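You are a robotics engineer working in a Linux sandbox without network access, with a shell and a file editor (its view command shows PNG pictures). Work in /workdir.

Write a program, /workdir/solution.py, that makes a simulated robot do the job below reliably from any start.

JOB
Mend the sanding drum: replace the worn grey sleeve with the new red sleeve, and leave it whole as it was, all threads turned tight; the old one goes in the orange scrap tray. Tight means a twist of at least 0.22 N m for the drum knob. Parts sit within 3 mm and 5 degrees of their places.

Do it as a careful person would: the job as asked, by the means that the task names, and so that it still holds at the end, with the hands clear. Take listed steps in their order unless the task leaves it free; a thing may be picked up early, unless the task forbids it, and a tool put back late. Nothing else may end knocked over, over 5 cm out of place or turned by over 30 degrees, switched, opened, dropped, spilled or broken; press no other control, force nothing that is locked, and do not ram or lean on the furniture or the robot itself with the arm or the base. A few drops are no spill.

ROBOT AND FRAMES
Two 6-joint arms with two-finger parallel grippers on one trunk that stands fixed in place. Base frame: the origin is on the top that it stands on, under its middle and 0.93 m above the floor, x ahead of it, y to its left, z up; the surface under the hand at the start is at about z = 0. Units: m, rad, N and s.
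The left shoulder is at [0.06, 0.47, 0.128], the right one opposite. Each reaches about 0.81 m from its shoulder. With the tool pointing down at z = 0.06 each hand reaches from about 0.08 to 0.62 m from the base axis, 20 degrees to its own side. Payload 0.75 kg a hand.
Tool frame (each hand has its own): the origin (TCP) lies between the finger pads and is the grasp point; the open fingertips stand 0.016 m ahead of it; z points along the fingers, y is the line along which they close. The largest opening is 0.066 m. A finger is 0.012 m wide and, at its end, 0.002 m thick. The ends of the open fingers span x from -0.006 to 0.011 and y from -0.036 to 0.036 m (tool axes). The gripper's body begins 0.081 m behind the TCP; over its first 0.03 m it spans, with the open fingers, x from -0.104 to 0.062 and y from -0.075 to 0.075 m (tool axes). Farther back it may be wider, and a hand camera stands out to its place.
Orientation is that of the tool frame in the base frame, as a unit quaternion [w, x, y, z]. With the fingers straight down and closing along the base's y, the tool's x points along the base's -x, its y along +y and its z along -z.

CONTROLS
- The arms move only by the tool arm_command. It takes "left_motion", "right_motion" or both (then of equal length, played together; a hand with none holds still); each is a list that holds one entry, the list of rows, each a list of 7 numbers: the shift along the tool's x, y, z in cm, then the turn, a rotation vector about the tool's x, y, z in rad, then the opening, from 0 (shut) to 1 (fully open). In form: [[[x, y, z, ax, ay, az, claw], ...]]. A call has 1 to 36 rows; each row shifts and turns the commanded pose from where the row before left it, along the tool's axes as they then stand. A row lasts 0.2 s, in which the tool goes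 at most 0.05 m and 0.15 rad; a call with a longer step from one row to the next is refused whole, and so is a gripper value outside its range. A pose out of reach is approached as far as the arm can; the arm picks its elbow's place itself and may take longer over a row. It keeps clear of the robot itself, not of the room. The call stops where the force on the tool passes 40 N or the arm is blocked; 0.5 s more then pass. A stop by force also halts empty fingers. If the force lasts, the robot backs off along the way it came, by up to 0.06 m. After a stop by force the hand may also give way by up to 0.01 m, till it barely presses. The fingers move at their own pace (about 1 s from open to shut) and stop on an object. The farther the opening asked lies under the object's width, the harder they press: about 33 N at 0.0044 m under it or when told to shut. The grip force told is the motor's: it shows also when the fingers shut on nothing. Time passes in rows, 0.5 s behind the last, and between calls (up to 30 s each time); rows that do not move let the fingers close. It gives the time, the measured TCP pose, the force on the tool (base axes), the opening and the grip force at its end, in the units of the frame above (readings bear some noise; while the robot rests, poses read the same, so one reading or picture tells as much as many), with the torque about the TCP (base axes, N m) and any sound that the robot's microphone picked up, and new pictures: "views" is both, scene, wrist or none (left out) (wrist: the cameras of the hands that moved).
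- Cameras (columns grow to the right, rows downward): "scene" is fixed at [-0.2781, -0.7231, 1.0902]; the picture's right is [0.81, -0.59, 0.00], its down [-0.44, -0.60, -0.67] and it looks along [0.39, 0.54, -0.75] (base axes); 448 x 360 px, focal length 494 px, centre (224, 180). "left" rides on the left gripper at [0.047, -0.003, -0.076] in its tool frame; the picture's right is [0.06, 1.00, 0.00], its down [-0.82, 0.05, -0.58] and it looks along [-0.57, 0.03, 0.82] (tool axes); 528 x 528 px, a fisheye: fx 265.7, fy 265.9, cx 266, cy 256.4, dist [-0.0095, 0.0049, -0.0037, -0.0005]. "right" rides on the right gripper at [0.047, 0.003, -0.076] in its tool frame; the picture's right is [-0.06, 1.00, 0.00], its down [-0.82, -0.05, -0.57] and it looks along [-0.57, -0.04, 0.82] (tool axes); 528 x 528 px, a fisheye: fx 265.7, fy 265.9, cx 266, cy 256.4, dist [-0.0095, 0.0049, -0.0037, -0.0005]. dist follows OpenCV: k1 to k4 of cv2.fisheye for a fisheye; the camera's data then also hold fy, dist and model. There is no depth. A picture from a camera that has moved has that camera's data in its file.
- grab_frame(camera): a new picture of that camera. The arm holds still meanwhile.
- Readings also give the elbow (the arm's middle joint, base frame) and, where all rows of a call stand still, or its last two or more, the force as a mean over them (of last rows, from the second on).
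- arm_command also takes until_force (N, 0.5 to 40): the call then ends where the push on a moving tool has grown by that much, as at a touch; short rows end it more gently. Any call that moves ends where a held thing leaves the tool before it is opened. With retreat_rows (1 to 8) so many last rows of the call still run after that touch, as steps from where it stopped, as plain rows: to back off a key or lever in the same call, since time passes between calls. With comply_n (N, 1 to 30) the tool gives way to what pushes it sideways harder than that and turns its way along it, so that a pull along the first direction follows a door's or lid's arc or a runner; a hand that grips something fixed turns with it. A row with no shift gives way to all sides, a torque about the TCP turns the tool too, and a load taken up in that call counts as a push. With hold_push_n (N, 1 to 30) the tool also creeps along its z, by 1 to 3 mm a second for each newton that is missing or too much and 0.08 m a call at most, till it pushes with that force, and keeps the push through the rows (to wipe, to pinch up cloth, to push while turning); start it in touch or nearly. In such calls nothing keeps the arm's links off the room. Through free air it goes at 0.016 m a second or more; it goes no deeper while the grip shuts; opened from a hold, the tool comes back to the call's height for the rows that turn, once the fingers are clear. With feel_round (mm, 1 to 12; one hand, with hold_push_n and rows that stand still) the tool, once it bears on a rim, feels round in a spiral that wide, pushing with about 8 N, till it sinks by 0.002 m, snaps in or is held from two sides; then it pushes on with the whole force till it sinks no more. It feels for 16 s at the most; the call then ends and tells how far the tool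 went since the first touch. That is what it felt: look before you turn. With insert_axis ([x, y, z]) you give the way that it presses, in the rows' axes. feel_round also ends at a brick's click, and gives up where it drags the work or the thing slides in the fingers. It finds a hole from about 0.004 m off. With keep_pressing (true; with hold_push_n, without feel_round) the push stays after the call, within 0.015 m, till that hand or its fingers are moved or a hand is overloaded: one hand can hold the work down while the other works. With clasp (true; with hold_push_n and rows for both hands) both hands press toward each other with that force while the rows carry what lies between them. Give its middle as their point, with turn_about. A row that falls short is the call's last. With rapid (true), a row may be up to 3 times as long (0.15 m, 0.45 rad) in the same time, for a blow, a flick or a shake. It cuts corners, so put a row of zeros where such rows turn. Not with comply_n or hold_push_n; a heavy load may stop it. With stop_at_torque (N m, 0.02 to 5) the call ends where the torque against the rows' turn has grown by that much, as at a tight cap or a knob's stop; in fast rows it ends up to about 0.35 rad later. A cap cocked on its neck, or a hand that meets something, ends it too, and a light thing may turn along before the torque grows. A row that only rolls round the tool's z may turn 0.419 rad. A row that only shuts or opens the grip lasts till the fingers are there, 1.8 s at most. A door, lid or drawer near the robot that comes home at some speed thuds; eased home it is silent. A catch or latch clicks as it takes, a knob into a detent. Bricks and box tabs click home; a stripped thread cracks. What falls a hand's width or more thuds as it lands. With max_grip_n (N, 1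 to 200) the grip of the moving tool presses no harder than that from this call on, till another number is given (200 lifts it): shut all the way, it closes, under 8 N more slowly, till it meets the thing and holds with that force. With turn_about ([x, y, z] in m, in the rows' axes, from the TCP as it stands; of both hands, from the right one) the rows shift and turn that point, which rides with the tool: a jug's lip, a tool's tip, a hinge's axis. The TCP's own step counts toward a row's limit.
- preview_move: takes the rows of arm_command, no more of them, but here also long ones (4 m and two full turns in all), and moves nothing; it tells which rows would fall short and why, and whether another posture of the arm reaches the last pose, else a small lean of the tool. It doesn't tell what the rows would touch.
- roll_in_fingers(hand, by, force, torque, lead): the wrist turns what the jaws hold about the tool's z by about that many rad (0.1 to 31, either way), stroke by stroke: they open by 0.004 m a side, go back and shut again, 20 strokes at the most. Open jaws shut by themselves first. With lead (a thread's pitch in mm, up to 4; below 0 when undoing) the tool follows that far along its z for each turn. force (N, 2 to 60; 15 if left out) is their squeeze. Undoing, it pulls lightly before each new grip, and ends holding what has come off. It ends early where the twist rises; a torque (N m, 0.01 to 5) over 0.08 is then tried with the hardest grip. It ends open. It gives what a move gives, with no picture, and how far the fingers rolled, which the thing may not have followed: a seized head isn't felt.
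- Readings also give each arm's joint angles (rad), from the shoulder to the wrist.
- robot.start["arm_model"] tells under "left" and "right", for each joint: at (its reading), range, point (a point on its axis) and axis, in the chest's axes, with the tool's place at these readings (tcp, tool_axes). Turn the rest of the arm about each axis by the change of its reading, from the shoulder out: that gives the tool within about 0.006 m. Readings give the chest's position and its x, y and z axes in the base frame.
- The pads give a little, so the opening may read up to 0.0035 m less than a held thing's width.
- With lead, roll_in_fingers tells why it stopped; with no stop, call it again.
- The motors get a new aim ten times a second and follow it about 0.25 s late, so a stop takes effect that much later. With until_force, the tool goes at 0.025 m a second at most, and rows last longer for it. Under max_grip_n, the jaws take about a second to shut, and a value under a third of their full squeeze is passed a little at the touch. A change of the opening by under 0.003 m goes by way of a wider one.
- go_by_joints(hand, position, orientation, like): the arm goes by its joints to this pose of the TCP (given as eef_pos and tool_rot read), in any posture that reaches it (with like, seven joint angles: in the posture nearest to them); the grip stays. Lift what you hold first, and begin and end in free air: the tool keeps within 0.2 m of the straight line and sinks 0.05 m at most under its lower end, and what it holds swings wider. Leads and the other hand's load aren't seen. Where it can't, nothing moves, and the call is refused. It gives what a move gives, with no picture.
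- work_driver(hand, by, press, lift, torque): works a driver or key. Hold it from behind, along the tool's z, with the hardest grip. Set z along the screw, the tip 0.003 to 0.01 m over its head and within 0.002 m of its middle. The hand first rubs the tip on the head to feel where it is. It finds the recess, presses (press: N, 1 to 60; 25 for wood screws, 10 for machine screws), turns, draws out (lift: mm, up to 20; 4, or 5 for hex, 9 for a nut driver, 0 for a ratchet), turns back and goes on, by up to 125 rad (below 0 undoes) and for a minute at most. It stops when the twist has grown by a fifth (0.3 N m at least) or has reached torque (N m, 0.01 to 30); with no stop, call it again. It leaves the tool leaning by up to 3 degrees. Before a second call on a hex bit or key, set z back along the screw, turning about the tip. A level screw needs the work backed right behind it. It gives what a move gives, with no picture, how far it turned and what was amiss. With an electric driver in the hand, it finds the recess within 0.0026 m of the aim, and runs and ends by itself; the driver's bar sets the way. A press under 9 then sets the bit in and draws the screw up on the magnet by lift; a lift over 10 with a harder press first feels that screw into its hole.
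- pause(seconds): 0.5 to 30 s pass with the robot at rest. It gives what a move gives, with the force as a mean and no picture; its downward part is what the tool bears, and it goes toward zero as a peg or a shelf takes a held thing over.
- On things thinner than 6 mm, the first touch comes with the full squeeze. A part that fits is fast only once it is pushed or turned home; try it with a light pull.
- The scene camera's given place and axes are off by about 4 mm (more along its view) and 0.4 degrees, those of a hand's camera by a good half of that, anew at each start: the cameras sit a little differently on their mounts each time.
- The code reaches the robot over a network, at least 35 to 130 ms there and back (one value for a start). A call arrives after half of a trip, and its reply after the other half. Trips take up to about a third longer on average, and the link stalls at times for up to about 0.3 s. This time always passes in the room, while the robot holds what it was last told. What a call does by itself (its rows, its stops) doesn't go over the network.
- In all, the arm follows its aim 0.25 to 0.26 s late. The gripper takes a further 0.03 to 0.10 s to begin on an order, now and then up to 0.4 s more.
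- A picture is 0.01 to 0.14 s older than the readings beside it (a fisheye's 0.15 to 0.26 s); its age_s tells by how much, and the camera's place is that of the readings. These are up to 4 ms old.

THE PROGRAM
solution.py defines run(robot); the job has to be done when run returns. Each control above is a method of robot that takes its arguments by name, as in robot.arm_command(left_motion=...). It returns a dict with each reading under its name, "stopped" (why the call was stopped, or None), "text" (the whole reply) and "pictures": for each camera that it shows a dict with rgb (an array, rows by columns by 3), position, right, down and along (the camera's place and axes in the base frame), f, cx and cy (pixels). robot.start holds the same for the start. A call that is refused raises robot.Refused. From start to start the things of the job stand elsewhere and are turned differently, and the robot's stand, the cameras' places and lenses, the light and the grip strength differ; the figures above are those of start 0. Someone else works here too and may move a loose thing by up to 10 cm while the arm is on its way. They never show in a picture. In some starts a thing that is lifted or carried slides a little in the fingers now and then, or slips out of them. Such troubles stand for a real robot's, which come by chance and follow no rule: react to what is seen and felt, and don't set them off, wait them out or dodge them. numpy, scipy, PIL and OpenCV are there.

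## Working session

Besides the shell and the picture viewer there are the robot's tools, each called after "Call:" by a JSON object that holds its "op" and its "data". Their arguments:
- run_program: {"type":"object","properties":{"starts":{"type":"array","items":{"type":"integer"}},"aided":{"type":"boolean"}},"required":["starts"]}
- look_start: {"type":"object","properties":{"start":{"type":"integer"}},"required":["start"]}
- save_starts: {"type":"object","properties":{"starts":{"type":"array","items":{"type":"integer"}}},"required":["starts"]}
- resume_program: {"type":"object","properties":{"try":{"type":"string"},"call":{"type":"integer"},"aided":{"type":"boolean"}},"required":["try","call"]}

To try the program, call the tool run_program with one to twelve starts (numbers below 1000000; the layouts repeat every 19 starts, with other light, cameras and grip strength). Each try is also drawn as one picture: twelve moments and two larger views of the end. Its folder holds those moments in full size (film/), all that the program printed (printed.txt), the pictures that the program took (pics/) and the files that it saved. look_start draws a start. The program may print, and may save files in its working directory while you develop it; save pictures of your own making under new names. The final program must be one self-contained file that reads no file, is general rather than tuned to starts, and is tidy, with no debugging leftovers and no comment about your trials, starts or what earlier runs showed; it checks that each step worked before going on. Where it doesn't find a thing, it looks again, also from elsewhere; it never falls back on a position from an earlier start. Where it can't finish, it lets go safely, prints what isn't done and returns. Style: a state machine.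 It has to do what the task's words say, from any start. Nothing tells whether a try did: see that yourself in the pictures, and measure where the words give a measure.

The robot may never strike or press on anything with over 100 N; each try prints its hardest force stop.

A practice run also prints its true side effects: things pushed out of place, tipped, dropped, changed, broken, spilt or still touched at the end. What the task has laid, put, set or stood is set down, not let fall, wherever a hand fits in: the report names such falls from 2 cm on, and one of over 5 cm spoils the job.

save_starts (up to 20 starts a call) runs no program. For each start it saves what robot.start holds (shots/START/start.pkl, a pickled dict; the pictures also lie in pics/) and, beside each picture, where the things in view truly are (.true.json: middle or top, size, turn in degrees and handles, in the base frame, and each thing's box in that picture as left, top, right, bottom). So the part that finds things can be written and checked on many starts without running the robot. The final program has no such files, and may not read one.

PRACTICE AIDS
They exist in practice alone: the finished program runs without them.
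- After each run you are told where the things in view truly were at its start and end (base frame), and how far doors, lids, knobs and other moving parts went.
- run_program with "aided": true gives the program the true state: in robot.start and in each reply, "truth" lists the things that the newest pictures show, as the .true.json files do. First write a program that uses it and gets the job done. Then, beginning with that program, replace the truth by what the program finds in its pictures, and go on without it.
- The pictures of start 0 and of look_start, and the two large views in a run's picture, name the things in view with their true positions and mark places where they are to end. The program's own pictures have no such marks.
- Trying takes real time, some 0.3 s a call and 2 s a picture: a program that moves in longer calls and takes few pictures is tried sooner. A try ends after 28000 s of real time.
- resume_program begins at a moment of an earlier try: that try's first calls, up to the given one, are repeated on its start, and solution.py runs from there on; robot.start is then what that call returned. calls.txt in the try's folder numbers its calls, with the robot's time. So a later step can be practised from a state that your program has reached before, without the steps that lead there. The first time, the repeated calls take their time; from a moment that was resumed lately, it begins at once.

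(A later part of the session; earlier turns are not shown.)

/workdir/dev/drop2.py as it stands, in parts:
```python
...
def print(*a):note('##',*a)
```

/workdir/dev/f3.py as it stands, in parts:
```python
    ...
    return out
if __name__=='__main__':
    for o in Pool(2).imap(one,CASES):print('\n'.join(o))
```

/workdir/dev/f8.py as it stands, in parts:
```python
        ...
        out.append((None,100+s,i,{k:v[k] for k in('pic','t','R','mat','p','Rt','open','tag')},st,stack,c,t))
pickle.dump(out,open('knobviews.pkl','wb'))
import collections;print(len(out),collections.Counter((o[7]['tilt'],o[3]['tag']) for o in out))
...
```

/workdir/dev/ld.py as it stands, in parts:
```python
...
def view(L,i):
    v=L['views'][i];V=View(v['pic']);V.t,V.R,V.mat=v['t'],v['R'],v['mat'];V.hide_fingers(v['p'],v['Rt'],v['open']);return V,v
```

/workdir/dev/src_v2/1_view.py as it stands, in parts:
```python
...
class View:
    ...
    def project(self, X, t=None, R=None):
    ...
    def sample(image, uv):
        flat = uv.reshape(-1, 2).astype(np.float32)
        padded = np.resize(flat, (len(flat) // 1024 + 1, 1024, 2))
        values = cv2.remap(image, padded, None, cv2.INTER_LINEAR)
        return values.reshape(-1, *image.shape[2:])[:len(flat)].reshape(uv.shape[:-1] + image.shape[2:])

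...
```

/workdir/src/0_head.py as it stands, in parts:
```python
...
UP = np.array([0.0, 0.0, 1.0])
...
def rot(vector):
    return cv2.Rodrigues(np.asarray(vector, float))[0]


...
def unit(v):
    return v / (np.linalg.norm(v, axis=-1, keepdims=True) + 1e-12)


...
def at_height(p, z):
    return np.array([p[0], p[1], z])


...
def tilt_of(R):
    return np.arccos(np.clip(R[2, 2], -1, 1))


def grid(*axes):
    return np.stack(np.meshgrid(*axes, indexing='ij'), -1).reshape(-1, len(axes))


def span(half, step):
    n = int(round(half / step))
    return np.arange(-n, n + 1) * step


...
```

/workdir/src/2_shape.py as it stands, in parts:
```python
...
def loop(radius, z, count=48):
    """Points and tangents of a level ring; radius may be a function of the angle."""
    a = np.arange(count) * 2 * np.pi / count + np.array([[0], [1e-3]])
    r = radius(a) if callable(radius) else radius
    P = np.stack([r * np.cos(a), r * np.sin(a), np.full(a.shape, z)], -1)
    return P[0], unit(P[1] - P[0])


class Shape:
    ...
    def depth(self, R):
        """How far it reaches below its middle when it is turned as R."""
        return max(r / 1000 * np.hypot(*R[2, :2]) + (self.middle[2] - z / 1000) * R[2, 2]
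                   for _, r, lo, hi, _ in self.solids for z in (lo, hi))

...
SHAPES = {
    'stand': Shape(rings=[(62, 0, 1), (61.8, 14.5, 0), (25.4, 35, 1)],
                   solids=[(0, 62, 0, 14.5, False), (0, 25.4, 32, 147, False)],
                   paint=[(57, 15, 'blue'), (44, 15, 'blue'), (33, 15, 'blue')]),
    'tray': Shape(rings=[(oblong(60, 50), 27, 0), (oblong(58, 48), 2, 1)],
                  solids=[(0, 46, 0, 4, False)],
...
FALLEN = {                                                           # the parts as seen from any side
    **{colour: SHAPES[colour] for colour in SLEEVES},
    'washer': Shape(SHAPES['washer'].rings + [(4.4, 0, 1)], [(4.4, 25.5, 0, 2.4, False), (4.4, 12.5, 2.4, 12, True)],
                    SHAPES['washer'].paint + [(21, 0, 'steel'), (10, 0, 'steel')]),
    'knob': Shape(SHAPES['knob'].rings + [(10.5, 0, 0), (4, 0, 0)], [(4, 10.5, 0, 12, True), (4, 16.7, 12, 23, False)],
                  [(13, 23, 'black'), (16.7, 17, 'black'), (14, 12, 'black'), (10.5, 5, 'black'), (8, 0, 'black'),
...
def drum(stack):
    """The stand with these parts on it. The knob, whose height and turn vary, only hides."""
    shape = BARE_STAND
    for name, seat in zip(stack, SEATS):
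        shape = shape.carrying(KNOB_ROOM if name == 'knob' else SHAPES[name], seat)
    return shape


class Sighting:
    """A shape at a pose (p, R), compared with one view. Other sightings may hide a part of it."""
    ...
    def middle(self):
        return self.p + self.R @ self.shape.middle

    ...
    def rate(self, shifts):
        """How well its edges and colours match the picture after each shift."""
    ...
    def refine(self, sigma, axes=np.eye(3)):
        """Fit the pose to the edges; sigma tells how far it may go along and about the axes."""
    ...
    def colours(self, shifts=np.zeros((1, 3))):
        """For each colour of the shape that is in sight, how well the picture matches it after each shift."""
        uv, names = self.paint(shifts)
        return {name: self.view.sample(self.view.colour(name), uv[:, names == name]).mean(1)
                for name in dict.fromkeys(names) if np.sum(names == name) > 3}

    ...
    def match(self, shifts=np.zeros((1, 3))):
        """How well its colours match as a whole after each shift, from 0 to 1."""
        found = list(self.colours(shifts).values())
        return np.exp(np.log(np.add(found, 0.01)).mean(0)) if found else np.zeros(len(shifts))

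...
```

View /workdir/dev/z.png

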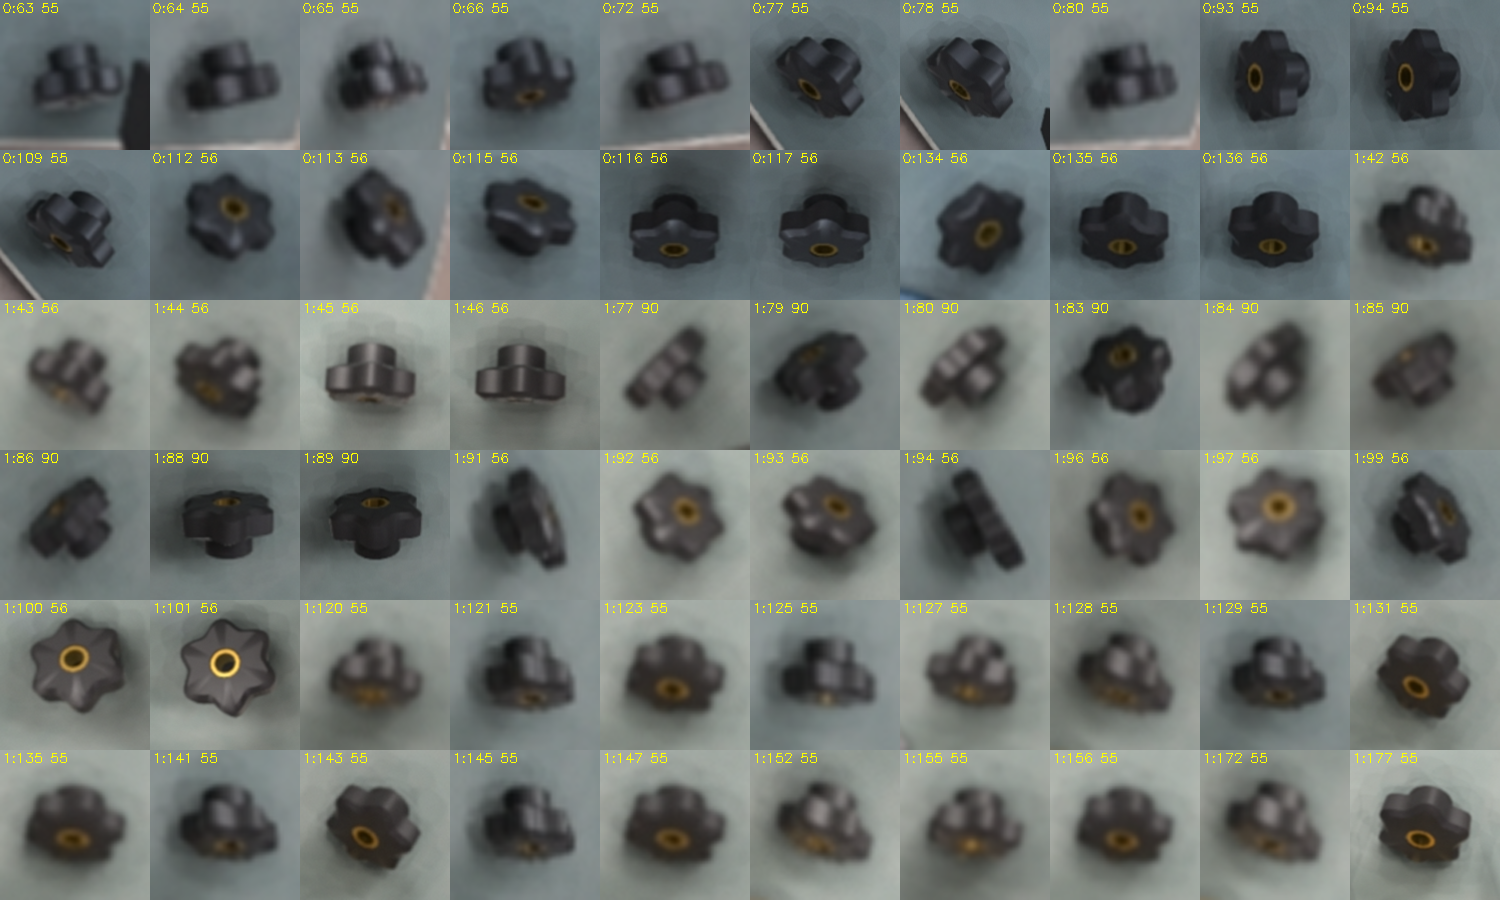

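```bash
cd /workdir/dev; cat > f9.py <<'E'
from f3 import *
D=pickle.load(open('knobviews.pkl','rb'))
shape=FALLEN['knob']
LAY=np.array([loop(10.5,z,36)[0] for z in(0,3,6,9,12)]+[loop(star,z,36)[0] for z in(12.5,14.5,16.5,18.5,21)]+[loop(9,23,36)[0]])/1000
def one(o):
    _,s,i,v,st,stack,c,t=o;V,_=view({'views':[v]},0);behind=[Sighting(V,drum(stack),st)]
    centre=at_height(c,.011)+[.003,-.002,0]+shape.middle;ray=unit(V.t-centre);centre=c+ray*(.0225-c[2])/ray[2]+[.003,-.002,0]
    step=.009*np.linalg.norm(V.t-centre);shifts=grid(span(.009,step),span(.009,step),[0.])
    H=[];dist=np.linalg.norm(V.t-centre);w=int(.034*266/dist);dark=-V.log.mean(2)
    for tilt in np.radians([0,18,36,55.5,72,90,108,126,144,162,180]):
        for way,spin in grid(np.linspace(0,2*np.pi,int(24*np.sin(tilt))+1,endpoint=False),span(np.pi/9,np.pi/9)):
            R=rot(UP*way)@rot([0,tilt,0])@rot(UP*spin)
            p=centre+ray*(shape.depth(R)-shape.middle[2])/ray[2]-R@shape.middle
            S=Sighting(V,shape,p,R,behind);sc=S.rate(shifts)
            H.append([sc.max(),p+shifts[sc.argmax()],R,round(np.degrees(tilt))])
    def ncc(p,R):
        uv=V.project(LAY@R.T+p);o=V.project(centre).round()-w-6
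        m=np.zeros((2*w+12,2*w+12),np.uint8)
        for P in uv:cv2.fillPoly(m,[((P-o)*16).round().astype(np.int32)],1,8,4)
        im=V.sample(dark,(o+grid(np.arange(2*w+12),np.arange(2*w+12))[:,::-1])).reshape(m.shape)
        return np.corrcoef(m.ravel(),im.ravel())[0,1]
    H.sort(key=lambda h:-h[0]);out=[];cnt={}
    for sc,p,R,T in H:
        cnt[T]=cnt.get(T,0)+1
        if cnt[T]>(6 if T in(56,90) else 3):continue
        sg=np.repeat([.003,.06],3);f=Sighting(V,shape,p,R,behind).refine(sg).refine(sg)
        br=Sighting(V,SHAPES['knob'],f.p,f.R,behind).colours().get('brass',[np.nan])[0]
        out.append((T,np.degrees(tilt_of(f.R)),np.degrees(np.arctan2(f.R[1,2],f.R[0,2])),sc,f.agree,f.match()[0],ncc(f.p,f.R),abs(f.R[:,2]@ray),br,np.linalg.norm(f.middle-c)))
    return s,i,v['tag'],t['tilt'],dist,np.array(out)
if __name__=='__main__':
    pickle.dump(Pool(2).map(one,D),open('f9.pkl','wb'))
E
time python f9.py; cat > f10.py <<'E'
import pickle,numpy as np
R=pickle.load(open('f9.pkl','rb'))
def ev(name,fn):
    res={}
    for s,i,tag,T,dist,H in R:
        if T==45:continue
        k=np.argmax(fn(H));ok=abs(H[k,1]-T)<13
        res.setdefault((tag[0],55 if T==56 else T),[]).append(ok)
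    print(f'{name:28s}',{k:f'{sum(v)}/{len(v)}' for k,v in sorted(res.items())},sum(sum(v) for v in res.values()))
rest=lambda H:np.isin(H[:,0],(0,56,90,180))
ev('agree',lambda H:H[:,4]);ev('2agree+m',lambda H:2*H[:,4]+H[:,5]);ev('2a+m noedge',lambda H:2*H[:,4]+H[:,5]+(H[:,7]>.35))
ev('rate',lambda H:H[:,3]);ev('ncc',lambda H:H[:,6]);ev('a+3ncc',lambda H:H[:,4]+3*H[:,6]);ev('a+m/2+3ncc',lambda H:H[:,4]+H[:,5]/2+3*H[:,6])
for b in(.1,.2,5):
    ev(f'rest{b} 2a+m',lambda H:2*H[:,4]+H[:,5]+b*rest(H));ev(f'rest{b} rate',lambda H:H[:,3]+b*rest(H));ev(f'rest{b} a+m/2+3ncc',lambda H:H[:,4]+H[:,5]/2+3*H[:,6]+b*rest(H))
E
python f10.py
```

```text
agree                        {('r', 0): '8/8', ('r', 55): '22/23', ('r', 90): '4/4', ('s', 0): '5/20', ('s', 55): '28/47', ('s', 90): '8/11', ('s', 180): '22/24'} 97
2agree+m                     {('r', 0): '8/8', ('r', 55): '21/23', ('r', 90): '4/4', ('s', 0): '5/20', ('s', 55): '27/47', ('s', 90): '8/11', ('s', 180): '23/24'} 96
2a+m noedge                  {('r', 0): '8/8', ('r', 55): '21/23', ('r', 90): '2/4', ('s', 0): '5/20', ('s', 55): '24/47', ('s', 90): '3/11', ('s', 180): '23/24'} 86
rate                         {('r', 0): '4/8', ('r', 55): '12/23', ('r', 90): '0/4', ('s', 0): '4/20', ('s', 55): '17/47', ('s', 90): '2/11', ('s', 180): '15/24'} 54
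ncc                          {('r', 0): '1/8', ('r', 55): '9/23', ('r', 90): '2/4', ('s', 0): '5/20', ('s', 55): '22/47', ('s', 90): '6/11', ('s', 180): '8/24'} 53
a+3ncc                       {('r', 0): '8/8', ('r', 55): '22/23', ('r', 90): '2/4', ('s', 0): '6/20', ('s', 55): '37/47', ('s', 90): '7/11', ('s', 180): '21/24'} 103
a+m/2+3ncc                   {('r', 0): '8/8', ('r', 55): '22/23', ('r', 90): '2/4', ('s', 0): '6/20', ('s', 55): '30/47', ('s', 90): '7/11', ('s', 180): '22/24'} 97
rest0.1 2a+m                 {('r', 0): '8/8', ('r', 55): '21/23', ('r', 90): '4/4', ('s', 0): '6/20', ('s', 55): '32/47', ('s', 90): '9/11', ('s', 180): '23/24'} 103
rest0.1 rate                 {('r', 0): '8/8', ('r', 55): '12/23', ('r', 90): '2/4', ('s', 0): '8/20', ('s', 55): '22/47', ('s', 90): '7/11', ('s', 180): '22/24'} 81
rest0.1 a+m/2+3ncc           {('r', 0): '8/8', ('r', 55): '23/23', ('r', 90): '2/4', ('s', 0): '18/20', ('s', 55): '36/47', ('s', 90): '7/11', ('s', 180): '24/24'} 118
rest0.2 2a+m                 {('r', 0): '8/8', ('r', 55): '22/23', ('r', 90): '4/4', ('s', 0): '12/20', ('s', 55): '34/47', ('s', 90): '11/11', ('s', 180): '23/24'} 114
rest0.2 rate                 {('r', 0): '8/8', ('r', 55): '13/23', ('r', 90): '2/4', ('s', 0): '9/20', ('s', 55): '20/47', ('s', 90): '8/11', ('s', 180): '22/24'} 82
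rest0.2 a+m/2+3ncc           {('r', 0): '8/8', ('r', 55): '23/23', ('r', 90): '2/4', ('s', 0): '18/20', ('s', 55): '35/47', ('s', 90): '7/11', ('s', 180): '24/24'} 117
rest5 2a+m                   {('r', 0): '8/8', ('r', 55): '22/23', ('r', 90): '4/4', ('s', 0): '13/20', ('s', 55): '34/47', ('s', 90): '11/11', ('s', 180): '23/24'} 115
rest5 rate                   {('r', 0): '8/8', ('r', 55): '13/23', ('r', 90): '2/4', ('s', 0): '9/20', ('s', 55): '20/47', ('s', 90): '8/11', ('s', 180): '22/24'} 82
rest5 a+m/2+3ncc             {('r', 0): '8/8', ('r', 55): '23/23', ('r', 90): '2/4', ('s', 0): '18/20', ('s', 55): '35/47', ('s', 90): '7/11', ('s', 180): '24/24'} 117
real	7m56.009s
user	15m19.703s
sys	0m0.996s
```

```bash
cd /workdir && ls && wc -l src/*.py dev/src_v2/*.py && cat mk.sh && ls runs | tail -5
```

```text
dev
mk.sh
pics
runs
shots
solution.py
src
start0
    90 src/0_head.py
   222 src/1_view.py
   328 src/2_shape.py
   229 src/3_arm.py
   142 src/4_plan.py
   727 src/5_job.py
    89 dev/src_v2/0_head.py
   222 dev/src_v2/1_view.py
   269 dev/src_v2/2_shape.py
   217 dev/src_v2/3_arm.py
    99 dev/src_v2/4_plan.py
   643 dev/src_v2/5_job.py
  3277 total
#!/bin/bash
cd /workdir; cat src/[0-9]*.py > solution.py; [ "$1" = dev ] && cat dev/hook.py >> solution.py; python -c "import ast;ast.parse(open('solution.py').read())"; wc -l solution.py
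027_start7
028_start0
028_start1
028_start16
028_start7
```

```bash
cd /workdir && cat src/0_head.py src/1_view.py
```

```text
"""Mend the sanding drum: take it apart, scrap the worn sleeve, fit the new one and tighten the knob.

The hand cameras are located against the edge of the kit board, and every part is found by fitting
its outline. A state machine (class Job) works through the steps and checks each before the next.
Units are m, rad, N; a pose is a point p and a rotation matrix R.
"""
from collections import namedtuple
from itertools import chain, takewhile

import cv2
import numpy as np
from scipy.spatial.transform import Rotation

UP = np.array([0.0, 0.0, 1.0])
MAT_Z = 0.011                          # top of the kit board
BOARD_HALF = np.array([0.31, 0.155])
TRAVEL_Z = 0.215                       # the hand clears the drum here, also with a sleeve in it


# ---------------------------------------------------------------- geometry

def rot(vector):
    return cv2.Rodrigues(np.asarray(vector, float))[0]


def rotvec(R):
    return Rotation.from_matrix(R).as_rotvec()


def orthonormal(M):
    u, _, v = np.linalg.svd(np.asarray(M, float))
    return u @ v


def unit(v):
    return v / (np.linalg.norm(v, axis=-1, keepdims=True) + 1e-12)


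def wrap(angle, period=2 * np.pi):
    return (angle + period / 2) % period - period / 2


def at_height(p, z):
    return np.array([p[0], p[1], z])


def apart(a, b):
    """Distance over the ground."""
    return np.linalg.norm((np.asarray(a)[..., :2] - np.asarray(b)[..., :2]), axis=-1)


def down(yaw, lean=0.0):
    """Tool pointing down, its camera facing along yaw, the fingertips leaning that way by lean."""
    return rot(UP * yaw) @ np.diag([-1.0, 1.0, -1.0]) @ rot([0, -lean, 0])


def yaw_of(R):
    return np.arctan2(-R[0, 1], R[1, 1])


def tilt_of(R):
    return np.arccos(np.clip(R[2, 2], -1, 1))


def grid(*axes):
    return np.stack(np.meshgrid(*axes, indexing='ij'), -1).reshape(-1, len(axes))


def span(half, step):
    n = int(round(half / step))
    return np.arange(-n, n + 1) * step


def robust_step(residual, error, sigma, scale):
    """One Gauss-Newton step on six pose parameters; error is their distance from the prior."""
    r = residual(np.zeros(6))
    J = np.stack([(residual(d) - r) / 1e-5 for d in np.eye(6) * 1e-5], 1)
    w = 1 / (1 + (r / scale) ** 2) ** 2 / max(scale / 3, 0.5) ** 2
    prior = np.diag(1 / np.square(sigma))
    return -np.linalg.solve(J.T @ (J * w[:, None]) + prior, J.T @ (w * r) + prior @ error), r


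def peak(profiles, offsets, score):
    """Sub-sample place of the best-scoring peak in each row of profiles."""
    k = score[:, 1:-1].argmax(1) + 1
    i = np.arange(len(k))
    a, b, c = profiles[i, k - 1], profiles[i, k], profiles[i, k + 1]
    shift = np.clip((a - c) / np.minimum(a - 2 * b + c, -1e-6) / 2, -1, 1)
    return offsets[k] + shift * (offsets[1] - offsets[0]), score[i, k]


# ---------------------------------------------------------------- pictures

# Colours relative to the mat: log(R/G), log(B/G), log brightness, and the spread of each.
COLOURS = {
    'blue': ((-0.12, 0.16, -0.1), (0.09, 0.06, 0.6)),
    'red': ((0.63, -0.11, -0.75), (0.14, 0.1, 0.7)),
    'yellow': ((0.24, -0.72, -0.25), (0.1, 0.19, 0.7)),
    'grey': ((0.19, -0.07, -0.5), (0.1, 0.07, 0.6)),
    'tan': ((0.25, -0.36, -0.2), (0.11, 0.11, 0.7)),
    'warm tan': ((0.37, -0.34, -0.15), (0.14, 0.14, 0.8)),
    'orange': ((0.66, -0.62, -0.1), (0.18, 0.24, 0.5)),
    'shaded orange': ((0.78, -0.72, -0.5), (0.18, 0.28, 0.7)),
    'black': ((0.08, 0.04, -1.0), (0.10, 0.08, 0.45)),
    'steel': ((0.09, 0.05, 0.05), (0.06, 0.05, 0.5)),
    'brass': ((0.28, -0.80, -0.4), (0.16, 0.35, 0.6)),
}

# Straight edges of a finger's outline (mm, tool frame, from its pad): ends and outward direction.
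FINGER_EDGES = (((7.0, 0, 17.1), (-0.2, 0, 17.2), (0, -1, 0), 5),
                ((-3.1, 0.4, 13.4), (-17.4, 4.4, -25.3), (-1, -1, 0), 14),
                ((8.7, 4.3, 13.5), (13.3, 13.5, -8.8), (1, 0, 1), 12))
FINGER_OUTLINE = ((-27, 7, -50), (-19.1, 4.9, -30), (-1.7, 0, 17.2), (8, 0, 17.1), (8.2, 3.3, 16),
                  (14.6, 16, -15), (21, 32, -46), (21, 70, -60), (-30, 70, -90))


def finger_points(points, opening, side):
    return (np.array(points) / 1000 + [0, opening / 2, 0]) * [1, side, 1]


class View:
    """A picture of a hand camera and the pose (t, R) from which it was taken."""

    def __init__(self, picture):
        self.lens = picture
        self.rgb = picture['rgb'].astype(np.float32)
        self.t = np.array(picture['position'], float)
        self.R = orthonormal(np.array([picture['right'], picture['down'], picture['along']]).T)
        self.log = np.log(cv2.GaussianBlur(self.rgb, (0, 0), 0.6) + 12)
        self.clear = np.zeros(self.rgb.shape[:2], np.float32)
        cv2.circle(self.clear, (int(picture['cx']), int(picture['cy'])), 275, 1, -1)
        self.clear[:3] = self.clear[425:] = self.clear[:, :3] = self.clear[:, -3:] = 0
        self.mat = np.median(self.rgb[20:200, 100:430].reshape(-1, 3), 0)
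        self.cache = {}

    def project(self, X, t=None, R=None):
        C = (X - (self.t if t is None else t)) @ (self.R if R is None else R)
        lens = self.lens
        r = np.hypot(C[..., 0], C[..., 1]) + 1e-12
        angle = np.arctan2(r, C[..., 2])
        gain = angle * np.polyval([*lens['dist'][::-1], 1], angle * angle) / r
        return np.stack([lens['cx'] + lens['f'] * gain * C[..., 0],
                         lens['cy'] + lens['fy'] * gain * C[..., 1]], -1)

    @staticmethod
    def sample(image, uv):
        flat = uv.reshape(-1, 2).astype(np.float32)
        padded = np.resize(flat, (len(flat) // 1024 + 1, 1024, 2))
        values = cv2.remap(image, padded, None, cv2.INTER_LINEAR)
        return values.reshape(-1, *image.shape[2:])[:len(flat)].reshape(uv.shape[:-1] + image.shape[2:])

    def shows(self, X):
        return self.sample(self.clear, self.project(X)) > 0.99

    def normals(self, P, tangents, outward=None):
        """Picture points of the edge points P, and the edge's normals there."""
        uv = self.project(P)
        along = self.project(P + tangents * 1e-4) - uv
        n = unit(along[..., ::-1] * [1, -1])
        if outward is not None:
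            n *= np.sign(((self.project(P + outward * 1e-4) - uv) * n).sum(-1, keepdims=True))
        return uv, n

    def profiles(self, image, uv, n, offsets):
        return self.sample(image, uv[:, None] + offsets[None, :, None] * n[:, None])

    def hide_fingers(self, p, R, opening):
        for side in (1, -1):
            corners = finger_points(FINGER_OUTLINE, opening, side) @ R.T + p
            outline = np.concatenate([np.linspace(a, b, 8) for a, b in zip(corners, np.roll(corners, -1, 0))])
            polygon = [self.project(outline).round().astype(np.int32)]
            cv2.fillPoly(self.clear, polygon, 0)
            cv2.polylines(self.clear, polygon, True, 0, 5)

    def colour(self, name):
        """How much each pixel looks like this colour, from 0 to 1."""
        if name.startswith('not '):
            return self.cache.setdefault(name, (self.colour(name[4:]) < 0.1).astype(np.float32))
        if 'tone' not in self.cache:
            r, g, b = cv2.split(np.log((cv2.GaussianBlur(self.rgb, (0, 0), 0.8) + 4) / (self.mat + 4)))
            self.cache['tone'] = r - g, b - g, (r + g + b) / 3
        if name not in self.cache:
            off = sum(((tone - mean) / spread) ** 2 for tone, mean, spread in zip(self.cache['tone'], *COLOURS[name]))
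            glare = 0.6 * (self.rgb.min(2) > 235) * (name in ('steel', 'brass'))
            self.cache[name] = np.maximum(np.exp(-0.5 * off), glare).astype(np.float32)
        return self.cache[name]

    def edge_score(self, uv, n):
        """How clearly an edge with normal n passes through uv, from 0 to 1."""
        if 'edges' not in self.cache:
            gx, gy = (cv2.Sobel(self.log, cv2.CV_32F, *d) / 8 for d in ((1, 0), (0, 1)))
            S = np.stack([(gx * gx).sum(2), (gx * gy).sum(2), (gy * gy).sum(2)], -1)
            strength = cv2.dilate(S[..., 0] + S[..., 2], np.ones((3, 3)))
            self.cache['edges'] = S / (strength + 0.02 ** 2)[..., None] * self.clear[..., None]
        S = self.sample(self.cache['edges'], uv)
        return S[..., 0] * n[..., 0] ** 2 + 2 * S[..., 1] * n[..., 0] * n[..., 1] + S[..., 2] * n[..., 1] ** 2

    def nearest_edges(self, uv, n, reach):
        """For each point, the offset along n to the most likely edge, and whether there is one."""
        offsets = span(reach + 1, 0.5)
        L = self.profiles(self.rgb, uv, n, span(reach + 2, 0.5))
        slope = np.linalg.norm(L[:, 4:] - L[:, :-4], axis=2) / np.sqrt(L.mean((1, 2)) + 10)[:, None]
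        crest = (slope >= np.roll(slope, 1, 1)) & (slope >= np.roll(slope, -1, 1)) & (slope > 0.5)
        offset, score = peak(slope, offsets, crest * np.sqrt(slope) / (1 + (offsets / reach) ** 2))
        return offset, score > 0

    def fit_mount(self, p, R, opening):
        """The camera's pose in the tool frame, from the outline of the fingers."""
        t0, R0 = self.t, self.R = R.T @ (self.t - p), R.T @ self.R
        P, T, N = (np.concatenate(x) for x in zip(*[
            (finger_points(np.linspace(a, b, count), opening, side),
             np.tile(unit(np.subtract(b, a)) * [1, side, 1], (count, 1)),
             np.tile(np.multiply(outward, [1, side, 1]), (count, 1)))
            for side in (1, -1) for a, b, outward, count in FINGER_EDGES]))
        for reach, scale in ((20, 5), (10, 2), (5, 1), (3, 0.5)):
            uv, n = self.normals(P, T, N)
            L = self.profiles(self.rgb, uv, n, span(reach + 2, 0.5)).mean(2)
            rise = (L[:, 5:-3] - L[:, 3:-5]) * (L[:, :-8] < 80)
            offset, score = peak(rise, span(reach, 0.5), rise)
            good = score > 8
            r = self.fit_camera(P[good], (uv + offset[:, None] * n)[good], n[good],
                                t0, R0, (0.002, 0.003), scale)
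        return self.t, self.R, np.sum(np.abs(r) < 1) / len(P)

    def fit_camera(self, P, seen, n, t0, R0, sigma, scale):
        """Move the camera so that the points P fall on the edges seen; returns what is left, in pixels."""
        for _ in range(4):
            d, r = robust_step(
                lambda d: ((self.project(P, self.t + d[:3], rot(d[3:]) @ self.R) - seen) * n).sum(1),
                np.r_[self.t - t0, rotvec(self.R @ R0.T)], np.repeat(sigma, 3), scale)
            self.t, self.R = self.t + d[:3], rot(d[3:]) @ self.R
        return r


class Board:
    """The kit board, whose cream border is the reference for the cameras."""

    def __init__(self, x, y, yaw):
        self.p, self.R, self.yaw = np.array([x, y, MAT_Z]), rot(UP * yaw), yaw
        self.edge, self.tangents, self.outward = self.outline(0.004, 0.005)

    def outline(self, inset, step):
        half = BOARD_HALF - inset
        rows = []
        for k in (0, 1):
            along, across = self.R[:, k], self.R[:, 1 - k]
            rows += [(self.p + along * u + side * across * half[1 - k], along, side * across)
                     for side in (1, -1) for u in span(half[k] - 0.008, step)]
        return [np.array(x) for x in zip(*rows)]

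    def margin(self, X):
        """How far inside the board's edge these points lie."""
        return (BOARD_HALF - np.abs((X[..., :2] - self.p[:2]) @ self.R[:2, :2])).min(-1)

    def spots(self, step, inset):
        local = grid(span(BOARD_HALF[0] - inset, step), span(BOARD_HALF[1] - inset, step), [0.0])
        return local @ self.R.T + self.p

    def find_border(self, view, reach):
        """Where the green of the mat gives way to the border, near each expected edge point."""
        uv, n = view.normals(self.edge, self.tangents, self.outward)
        rgb = view.profiles(view.rgb, uv, n, span(reach + 9, 0.5))
        light, red = rgb.sum(2) + 1, rgb[..., 0]
        warmth = (red - rgb[..., 1]) / light

        def at(A, k):
            return A[:, 18 + k:A.shape[1] - 18 + k]

        rise = (at(red, 1) - at(red, -1)) / (at(red, -6) + 10)
        inside = (at(warmth, -5) + at(warmth, -9) + at(warmth, -14)) / 3
        outside = (at(warmth, 8) + at(warmth, 12) + at(warmth, 17)) / 3
        likely = ((outside - inside > 0.018) & (inside < 0.012) & (inside > -0.11) & (outside < 0.12)
                  & (at(light, -14) > 120) & (at(light, 17) > 150) & (at(light, 3) > at(light, -8) * 1.05)
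                  & (np.abs(at(light, -14) / at(light, -6) - 1) < 0.2)
                  & (rise >= np.roll(rise, 1, 1)) & (rise >= np.roll(rise, -1, 1)))
        offset, score = peak(rise, span(reach, 0.5), rise * likely)
        good = score > 0.04
        return self.edge[good], (uv + offset[:, None] * n)[good], n[good]

    def locate(self, view, doubt):
        """Correct the view's pose, whose turn is in doubt by so much; returns how many edge points agree."""
        t0, R0 = view.t, view.R
        for reach, scale in ((40, 12), (20, 5), (10, 3), (5, 1.5), (3, 0.8)):
            if reach <= 1300 * doubt:
                r = view.fit_camera(*self.find_border(view, reach), t0, R0, (0.001 + doubt / 8, doubt), scale)
        inside = self.spots(0.01, 0.015)
        tones = view.sample(view.rgb, view.project(inside))[view.shows(inside)]
        if len(tones) > 30:
            greenness = np.log((tones[:, 1] + 4) ** 2 / (tones[:, 0] + 4) / (tones[:, 2] + 4))
            view.mat = np.median(tones[np.abs(greenness - np.percentile(greenness, 65)) < 0.06], 0)
        return int(np.sum(np.abs(r) < 1.2))

    @staticmethod
    def search(view):
        """Likely places of the board: rectangles that are greener inside than outside."""
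        cell = 0.01
        xs, ys = np.arange(-0.3, 0.9, cell), np.arange(-0.7, 0.7, cell)
        ground = grid(xs, ys, [MAT_Z])
        smooth = np.log(cv2.GaussianBlur(view.rgb, (0, 0), 2) + 4)
        green = view.sample(smooth[..., 1] - smooth[..., 0], view.project(ground))
        green = np.where(view.shows(ground), green, np.nan).reshape(len(xs), len(ys))
        centres = grid(np.arange(0.12, 0.5, cell), span(0.28, cell))
        ranked = []
        for yaw in np.radians(np.arange(-180, 0, 3)):
            edge, _, outward = Board(0, 0, yaw).outline(0, 0.04)
            inner, outer = (green[tuple(np.round(
                (centres[:, None] + (edge + outward * d)[:, :2] - [xs[0], ys[0]]) / cell).astype(int).T)]
                for d in (-0.018, 0.018))
            score = np.nansum(np.clip(inner - outer, -0.1, 0.14) - 0.04, 0)
            ranked.append((score.max(), *centres[score.argmax()], yaw))
        return [Board(*row[1:]) for row in sorted(ranked, reverse=True)[:3]]
```

```bash
cd /workdir && cat src/2_shape.py
```

```text
# ---------------------------------------------------------------- parts

def loop(radius, z, count=48):
    """Points and tangents of a level ring; radius may be a function of the angle."""
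    a = np.arange(count) * 2 * np.pi / count + np.array([[0], [1e-3]])
    r = radius(a) if callable(radius) else radius
    P = np.stack([r * np.cos(a), r * np.sin(a), np.full(a.shape, z)], -1)
    return P[0], unit(P[1] - P[0])


class Shape:
    """A thing that is round about its z axis, the origin in the middle of its underside (given in mm).

    rings:  (radius, z, side) of its edges; side is 1 or -1 where, from above, only the near or far half shows
    solids: (inner radius, outer radius, z from, z to, has a smooth side) of its bulk
    paint:  (radius, z, colour) of rings on its surface, the telling colour first
    period: the turn after which its outline repeats, if that is not a circle
    """

    def __init__(self, rings=(), solids=(), paint=(), period=0.0):
        self.rings, self.solids, self.paint, self.period = list(rings), list(solids), list(paint), period
        self.height = max(s[3] for s in self.solids) / 1000
        self.middle = UP * self.height / 2
        self.dots = np.array([loop(r, z, 24)[0] / 1000 for r, z, _ in self.paint]).reshape(-1, 3)
        self.tints = np.repeat([name for _, _, name in self.paint], 24)

    def carrying(self, other, z):
        z *= 1000
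        return Shape(self.rings + [(r, h + z, side) for r, h, side in other.rings],
                     self.solids + [(a, b, lo + z, hi + z, side) for a, b, lo, hi, side in other.solids],
                     [ring for ring in self.paint if ring[2] != 'black']
                     + [(r, h + z, name) for r, h, name in other.paint if name != 'tan'])

    def depth(self, R):
        """How far it reaches below its middle when it is turned as R."""
        return max(r / 1000 * np.hypot(*R[2, :2]) + (self.middle[2] - z / 1000) * R[2, 2]
                   for _, r, lo, hi, _ in self.solids for z in (lo, hi))

    def hides(self, X, eye):
        """Whether the part stands between the eye and the points X (all in its own frame)."""
        X = X * 1000
        d = eye * 1000 - X
        d[:, 2] += 1e-9
        nearest = -(X[:, :2] * d[:, :2]).sum(1) / ((d[:, :2] ** 2).sum(1) + 1e-12)
        hidden = np.zeros(len(X), bool)
        for inner, outer, lo, hi, _ in self.solids:
            a, b = np.sort([(lo + 0.3 - X[:, 2]) / d[:, 2], (hi - 0.3 - X[:, 2]) / d[:, 2]], 0).clip(0, 1)
            r = [np.linalg.norm(X[:, :2] + s[:, None] * d[:, :2], axis=1) for s in (a, b, nearest.clip(a, b))]
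            hidden |= (b > a) & (r[2] < outer - 0.4) & (np.maximum(r[0], r[1]) > inner + 0.4)
        return hidden

    def slivers(self, eye):
        """Which dots of paint lie on a sleeve's wall that is seen too steeply to show its colour."""
        sight = eye - self.dots
        breadth = (unit(self.dots * [1, 1, 0]) * sight).sum(1) / (sight * sight).sum(1)
        return np.isin(self.tints, SLEEVES) & (breadth < 0.7)

    def edges(self, eye):
        """Points and tangents of the edges and outlines that face the eye."""
        parts = []
        for r, z, side in self.rings:
            P, T = loop(r, z, 72 if callable(r) else int(np.clip(2.5 * r, 24, 72)))
            keep = side * eye[2] * (np.cross(T, UP) * (eye * 1000 - P)).sum(1) >= 0
            parts.append((P[keep], T[keep]))
        bearing, distance = np.arctan2(eye[1], eye[0]), np.hypot(*eye[:2]) * 1000
        for _, r, lo, hi, side in self.solids:
            if side and distance > 1.3 * r:
                z = np.linspace(lo, hi, int((hi - lo) / 5) + 2)[1:-1, None]
                for a in bearing + np.array([1, -1]) * np.arccos(r / distance):
                    parts.append((z * UP + [r * np.cos(a), r * np.sin(a), 0], np.tile(UP, (len(z), 1))))
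        P, T = (np.concatenate(x) for x in zip(*parts))
        return P / 1000, T


def star(a):
    return 19.0 - 2.3 * np.cos(6 * a)


def oblong(length, width):
    return lambda a: ((np.cos(a) / length) ** 16 + (np.sin(a) / width) ** 16) ** (-1 / 16)


def sleeve(colour):
    return Shape(rings=[(25.7, 38, 0), (23.8, 38, 0), (25.7, 0, 1), (23.8, 0, -1)],
                 solids=[(23.8, 25.7, 0, 38, True)],
                 paint=[(25.7, 12, colour), (25.7, 26, colour), (23.8, 12, 'tan'), (23.8, 28, 'tan')])


SLEEVES = ('grey', 'red', 'yellow')
SHAPES = {
    'stand': Shape(rings=[(62, 0, 1), (61.8, 14.5, 0), (25.4, 35, 1)],
                   solids=[(0, 62, 0, 14.5, False), (0, 25.4, 32, 147, False)],
                   paint=[(57, 15, 'blue'), (44, 15, 'blue'), (33, 15, 'blue')]),
    'tray': Shape(rings=[(oblong(60, 50), 27, 0), (oblong(58, 48), 2, 1)],
                  solids=[(0, 46, 0, 4, False)],
                  paint=[(oblong(57, 47), 27, 'orange'), (oblong(54, 44), 2, 'orange'),
                         (oblong(64, 54), 27, 'not orange'), (oblong(63, 53), 0, 'not orange')], period=np.pi),
    **{colour: sleeve(colour) for colour in SLEEVES},
    'washer': Shape(rings=[(25.6, 2.4, -1), (25.5, 0, 1), (12.5, 12.2, 0), (4.4, 12, 0), (4.4, 0, -1)],
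                    solids=[(4.4, 25.5, 0, 2.4, False), (4.4, 12.5, 2.4, 12, False)],
                    paint=[(21, 2.4, 'steel'), (17, 2.4, 'steel'), (9, 12, 'steel')]),
    'knob': Shape(rings=[(star, 21, -1), (star, 13, 1), (5.9, 23, 0), (4.2, 23, 0)],
                  solids=[(4, 11, 0, 12, False), (4, 16.7, 12, 23, False)],
                  paint=[(13, 23, 'black'), (9, 23, 'black'), (5, 23, 'brass')], period=np.pi / 3),
}
FALLEN = {                                                           # the parts as seen from any side
    **{colour: SHAPES[colour] for colour in SLEEVES},
    'washer': Shape(SHAPES['washer'].rings + [(4.4, 0, 1)], [(4.4, 25.5, 0, 2.4, False), (4.4, 12.5, 2.4, 12, True)],
                    SHAPES['washer'].paint + [(21, 0, 'steel'), (10, 0, 'steel')]),
    'knob': Shape(SHAPES['knob'].rings + [(10.5, 0, 0), (4, 0, 0)], [(4, 10.5, 0, 12, True), (4, 16.7, 12, 23, False)],
                  [(13, 23, 'black'), (16.7, 17, 'black'), (14, 12, 'black'), (10.5, 5, 'black'), (8, 0, 'black'),
                   (5.3, 0, 'not brass')], period=np.pi / 3),
}
SCRAP = Shape(SHAPES['grey'].rings, SHAPES['grey'].solids,           # a sleeve in the tray takes on its hue
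              paint=[(24.7, 38, 'warm tan'), (23.8, 31, 'warm tan'), (33, 0, 'shaded orange')])
BARE_STAND = Shape(rings=[(62, 0, 1), (61.8, 14.5, 0), (25.4, 35, 0), (21.2, 112, -1), (3.8, 135, 0)],
                   solids=[(0, 62, 0, 14.5, False), (0, 25.4, 32, 35, False), (0, 22.3, 35, 111, True),
                           (0, 4, 111, 135, True)],
                   paint=[(55, 15, 'blue'), (44, 15, 'blue'), (22.3, 55, 'black'), (22.3, 95, 'black'),
                          (14, 112, 'black')])
KNOB_ROOM = Shape(solids=[(0, 11, 0, 12, False), (0, 21.5, 12, 31, False)])
SEATS = (0.036, 0.074, 0.112, 0.124)    # heights of the parts on the stand, from the lowest up
CORE_TOP, STUD_TOP = 0.112, 0.135
TRAY_FLOOR = 0.004


def entry_of(name):
    """The height on the stand at which a part begins to slide on."""
    return CORE_TOP if name in SLEEVES else STUD_TOP


def drum(stack):
    """The stand with these parts on it. The knob, whose height and turn vary, only hides."""
    shape = BARE_STAND
    for name, seat in zip(stack, SEATS):
        shape = shape.carrying(KNOB_ROOM if name == 'knob' else SHAPES[name], seat)
    return shape


class Sighting:
    """A shape at a pose (p, R), compared with one view. Other sightings may hide a part of it."""

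    def __init__(self, view, shape, p, R=np.eye(3), behind=()):
        self.view, self.shape, self.behind = view, shape, behind
        self.p, self.R = np.array(p, float), R
        self.agree = 0.0                # share of the visible edges that the fit explains

    @property
    def middle(self):
        return self.p + self.R @ self.shape.middle

    def on_axis(self, z):
        return self.p + self.R[:, 2] * z

    def eye(self):
        return (self.view.t - self.p) @ self.R

    def visible(self, local):
        X = local @ self.R.T + self.p
        seen = self.view.shows(X) & ~self.shape.hides(local, self.eye())
        for other in self.behind:
            seen &= ~other.shape.hides((X - other.p) @ other.R, other.eye())
        return seen

    def edges(self):
        P, T = self.shape.edges(self.eye())
        seen = self.visible(P)
        return P[seen], T[seen]

    def exposed(self):
        """The share of its edges that neither other things nor the picture's border cut off."""
        P, _ = self.shape.edges(self.eye())
        return self.visible(P).sum() / max(np.sum(~self.shape.hides(P, self.eye())), 1)

    def rate(self, shifts):
        """How well its edges and colours match the picture after each shift."""
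        P, T = self.edges()
        if len(P) < 20:
            return np.zeros(len(shifts))
        P, T = (x[::len(P) // 100 + 1] @ self.R.T for x in (P, T))
        _, n = self.view.normals(P + self.p, T)
        return self.view.edge_score(self.view.project(P + (self.p + shifts)[:, None]), n).mean(1) + self.match(shifts)

    def search(self, shifts, turns, sigma, axes=np.eye(3)):
        """The best fit that starts from here or from one of these shifts and turns about the middle."""
        ranked = []
        for turn in turns:
            R = rot(turn) @ self.R
            p = self.middle - R @ self.shape.middle
            score = Sighting(self.view, self.shape, p, R, self.behind).rate(shifts)
            for _ in range(3 * score.any()):
                best = shifts[score.argmax()]
                ranked.append((score.max(), p + best, R))
                score[np.linalg.norm(shifts - best, axis=1) < 0.002] = 0
        ranked.sort(key=lambda row: -row[0])
        starts = [row[1:] for row in ranked[:3]] + [(self.p, self.R)]
        fits = [Sighting(self.view, self.shape, p, R, self.behind).refine(sigma, axes) for p, R in starts]
        return max(fits, key=Sighting.score)

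    def search_level(self, half, heights=(0.0,), turn=np.pi):
        """The best fit of a thing that rests about here: up to half away, at one of the heights, and turned."""
        step = 0.007 * np.linalg.norm(self.view.t - self.middle)
        turn = min(turn, self.shape.period / 2)
        return self.search(grid(span(half, step), span(half, step), heights), np.outer(span(turn, 0.12), UP),
                           [0.004, 0.004, 0.001, 0.004, 0.004, 0.1 if turn else 1e-4])

    def refine(self, sigma, axes=np.eye(3)):
        """Fit the pose to the edges; sigma tells how far it may go along and about the axes."""
        centre, R0 = self.middle, self.R
        x = np.zeros(6)

        def pose(x):
            R = rot(axes @ x[3:]) @ R0
            return centre + axes @ x[:3] - R @ self.shape.middle, R

        def residual(d):
            p, R = pose(x + d)
            return ((self.view.project(P[good] @ R.T + p) - seen[good]) * n[good]).sum(1)

        for reach, scale in ((4, 2), (3, 1), (2, 0.7)):
            P, T = self.edges()
            if len(P) < 20:
                return self
            uv, n = self.view.normals(P @ self.R.T + self.p, T @ self.R.T)
            offset, good = self.view.nearest_edges(uv, n, reach)
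            seen = uv + offset[:, None] * n
            for _ in range(3):
                d, r = robust_step(residual, x, sigma, scale)
                x = x + d
            self.p, self.R = pose(x)
        self.agree = np.sum(np.abs(r) < 1.0) / len(P)
        return self

    def paint(self, shifts):
        """Where its dots of paint that are in sight fall in the picture after each shift, and their colours."""
        seen = self.visible(self.shape.dots) & ~self.shape.slivers(self.eye())
        uv = self.view.project(self.shape.dots[seen] @ self.R.T + (self.p + shifts)[:, None])
        return uv, self.shape.tints[seen]

    def colours(self, shifts=np.zeros((1, 3))):
        """For each colour of the shape that is in sight, how well the picture matches it after each shift."""
        uv, names = self.paint(shifts)
        return {name: self.view.sample(self.view.colour(name), uv[:, names == name]).mean(1)
                for name in dict.fromkeys(names) if np.sum(names == name) > 3}

    def looks(self, *colours):
        """Which of these colours the picture shows most where the telling colour should be."""
        uv, names = self.paint(np.zeros((1, 3)))
        uv = uv[0, names == self.shape.tints[0]]
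        return max(colours, key=lambda colour: self.view.sample(self.view.colour(colour), uv).sum())

    def match(self, shifts=np.zeros((1, 3))):
        """How well its colours match as a whole after each shift, from 0 to 1."""
        found = list(self.colours(shifts).values())
        return np.exp(np.log(np.add(found, 0.01)).mean(0)) if found else np.zeros(len(shifts))

    def telling(self):
        """Whether the colour that tells it from the other things is in sight."""
        return self.shape.tints[0] in self.colours()

    def score(self):
        return self.agree + self.match()[0]

    def sure(self, least=0.92):
        telling = self.colours().get(self.shape.tints[0], [1.0])[0]
        return self.agree > least / 2 and self.score() > least and self.match()[0] > 0.15 and telling > 0.2


def find(view, shape, spots, behind=(), R=np.eye(3)):
    """Sightings of a shape near any of the spots, the best first: by colour, then by outline."""
    shifts = grid(span(0.018, 0.006), span(0.018, 0.006), [0.0])
    tiles = [Sighting(view, shape, p, R, behind) for p in spots[view.shows(spots)]]
    tiles = [tile for tile in tiles if tile.telling()]
    if not tiles:
        return []
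    places = np.concatenate([tile.p + shifts for tile in tiles])
    scores = np.concatenate([tile.match(shifts) for tile in tiles])
    fits = []
    while len(fits) < 5 and scores.max() > max([0.1] + [fit.match()[0] / 2 for fit in fits if fit.sure()]):
        best = places[scores.argmax()]
        scores[apart(places, best) < 0.03] = 0
        fits.append(Sighting(view, shape, best, R, behind).search_level(0.016))
    fits = [fit for fit in fits if fit.exposed() > 0.75 and fit.telling() and fit.sure(1.15)]
    return sorted(fits, key=lambda fit: -fit.score())


def fit_fallen(view, shape, spot, behind=()):
    """The best fit of a part that rests about on this spot, turned in any way."""
    centre = spot + shape.middle
    ray = unit(view.t - centre)
    step = 0.009 * np.linalg.norm(view.t - centre)
    shifts = grid(span(0.012, step), span(0.012, step), [0.0])
    ranked = []
    for tilt in np.linspace(0, np.pi, 11):
        for way, spin in grid(np.linspace(0, 2 * np.pi, int(20 * np.sin(tilt)) + 1, endpoint=False),
                              span(shape.period / 3, np.pi / 9)):
            R = rot(UP * way) @ rot([0, tilt, 0]) @ rot(UP * spin)
            if tilt < 1.6 if shape.tints[0] in SLEEVES else abs(R[:, 2] @ ray) > 0.35:
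                p = centre + ray * (shape.depth(R) - shape.middle[2]) / ray[2] - R @ shape.middle
                score = Sighting(view, shape, p, R, behind).rate(shifts)
                ranked.append((score.max(), p + shifts[score.argmax()], R))
    ranked.sort(key=lambda row: -row[0])
    sigma = np.repeat([0.003, 0.15], 3)
    fits = [Sighting(view, shape, p, R, behind).refine(sigma).refine(sigma) for _, p, R in ranked[:8]]
    return max(fits, key=lambda fit: fit.score() + fit.agree)


def find_fallen(view, shape, spots, behind):
    """Sightings of a part that lies anyhow on one of the spots, the best first."""
    colour = view.colour(shape.tints[0])
    radius = max(solid[1] for solid in shape.solids) / 1000
    inner, outer = (view.sample(colour, view.project((spots + shape.middle)[:, None] + loop(r, 0, 16)[0])).mean(1)
                    for r in (0.6 * radius, 1.9 * radius))
    scores = (inner - outer) * view.shows(spots)
    fits = []
    while len(fits) < 4 and scores.max() > 0.15:
        best = spots[scores.argmax()]
        scores[np.linalg.norm(spots - best, axis=1) < 0.03] = 0
        fits.append(fit_fallen(view, shape, best, behind))
    fits = [fit for fit in fits if fit.exposed() > 0.8 and fit.match()[0] > 0.55]
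    return sorted(fits, key=lambda fit: -fit.agree)


def toppled(name, fit):
    """Whether what was taken for a standing part is better explained as one that lies or leans."""
    other = fit_fallen(fit.view, FALLEN[name], fit.p, fit.behind)
    return tilt_of(other.R) > 0.25 and other.agree > fit.agree and other.match()[0] > 0.55
```

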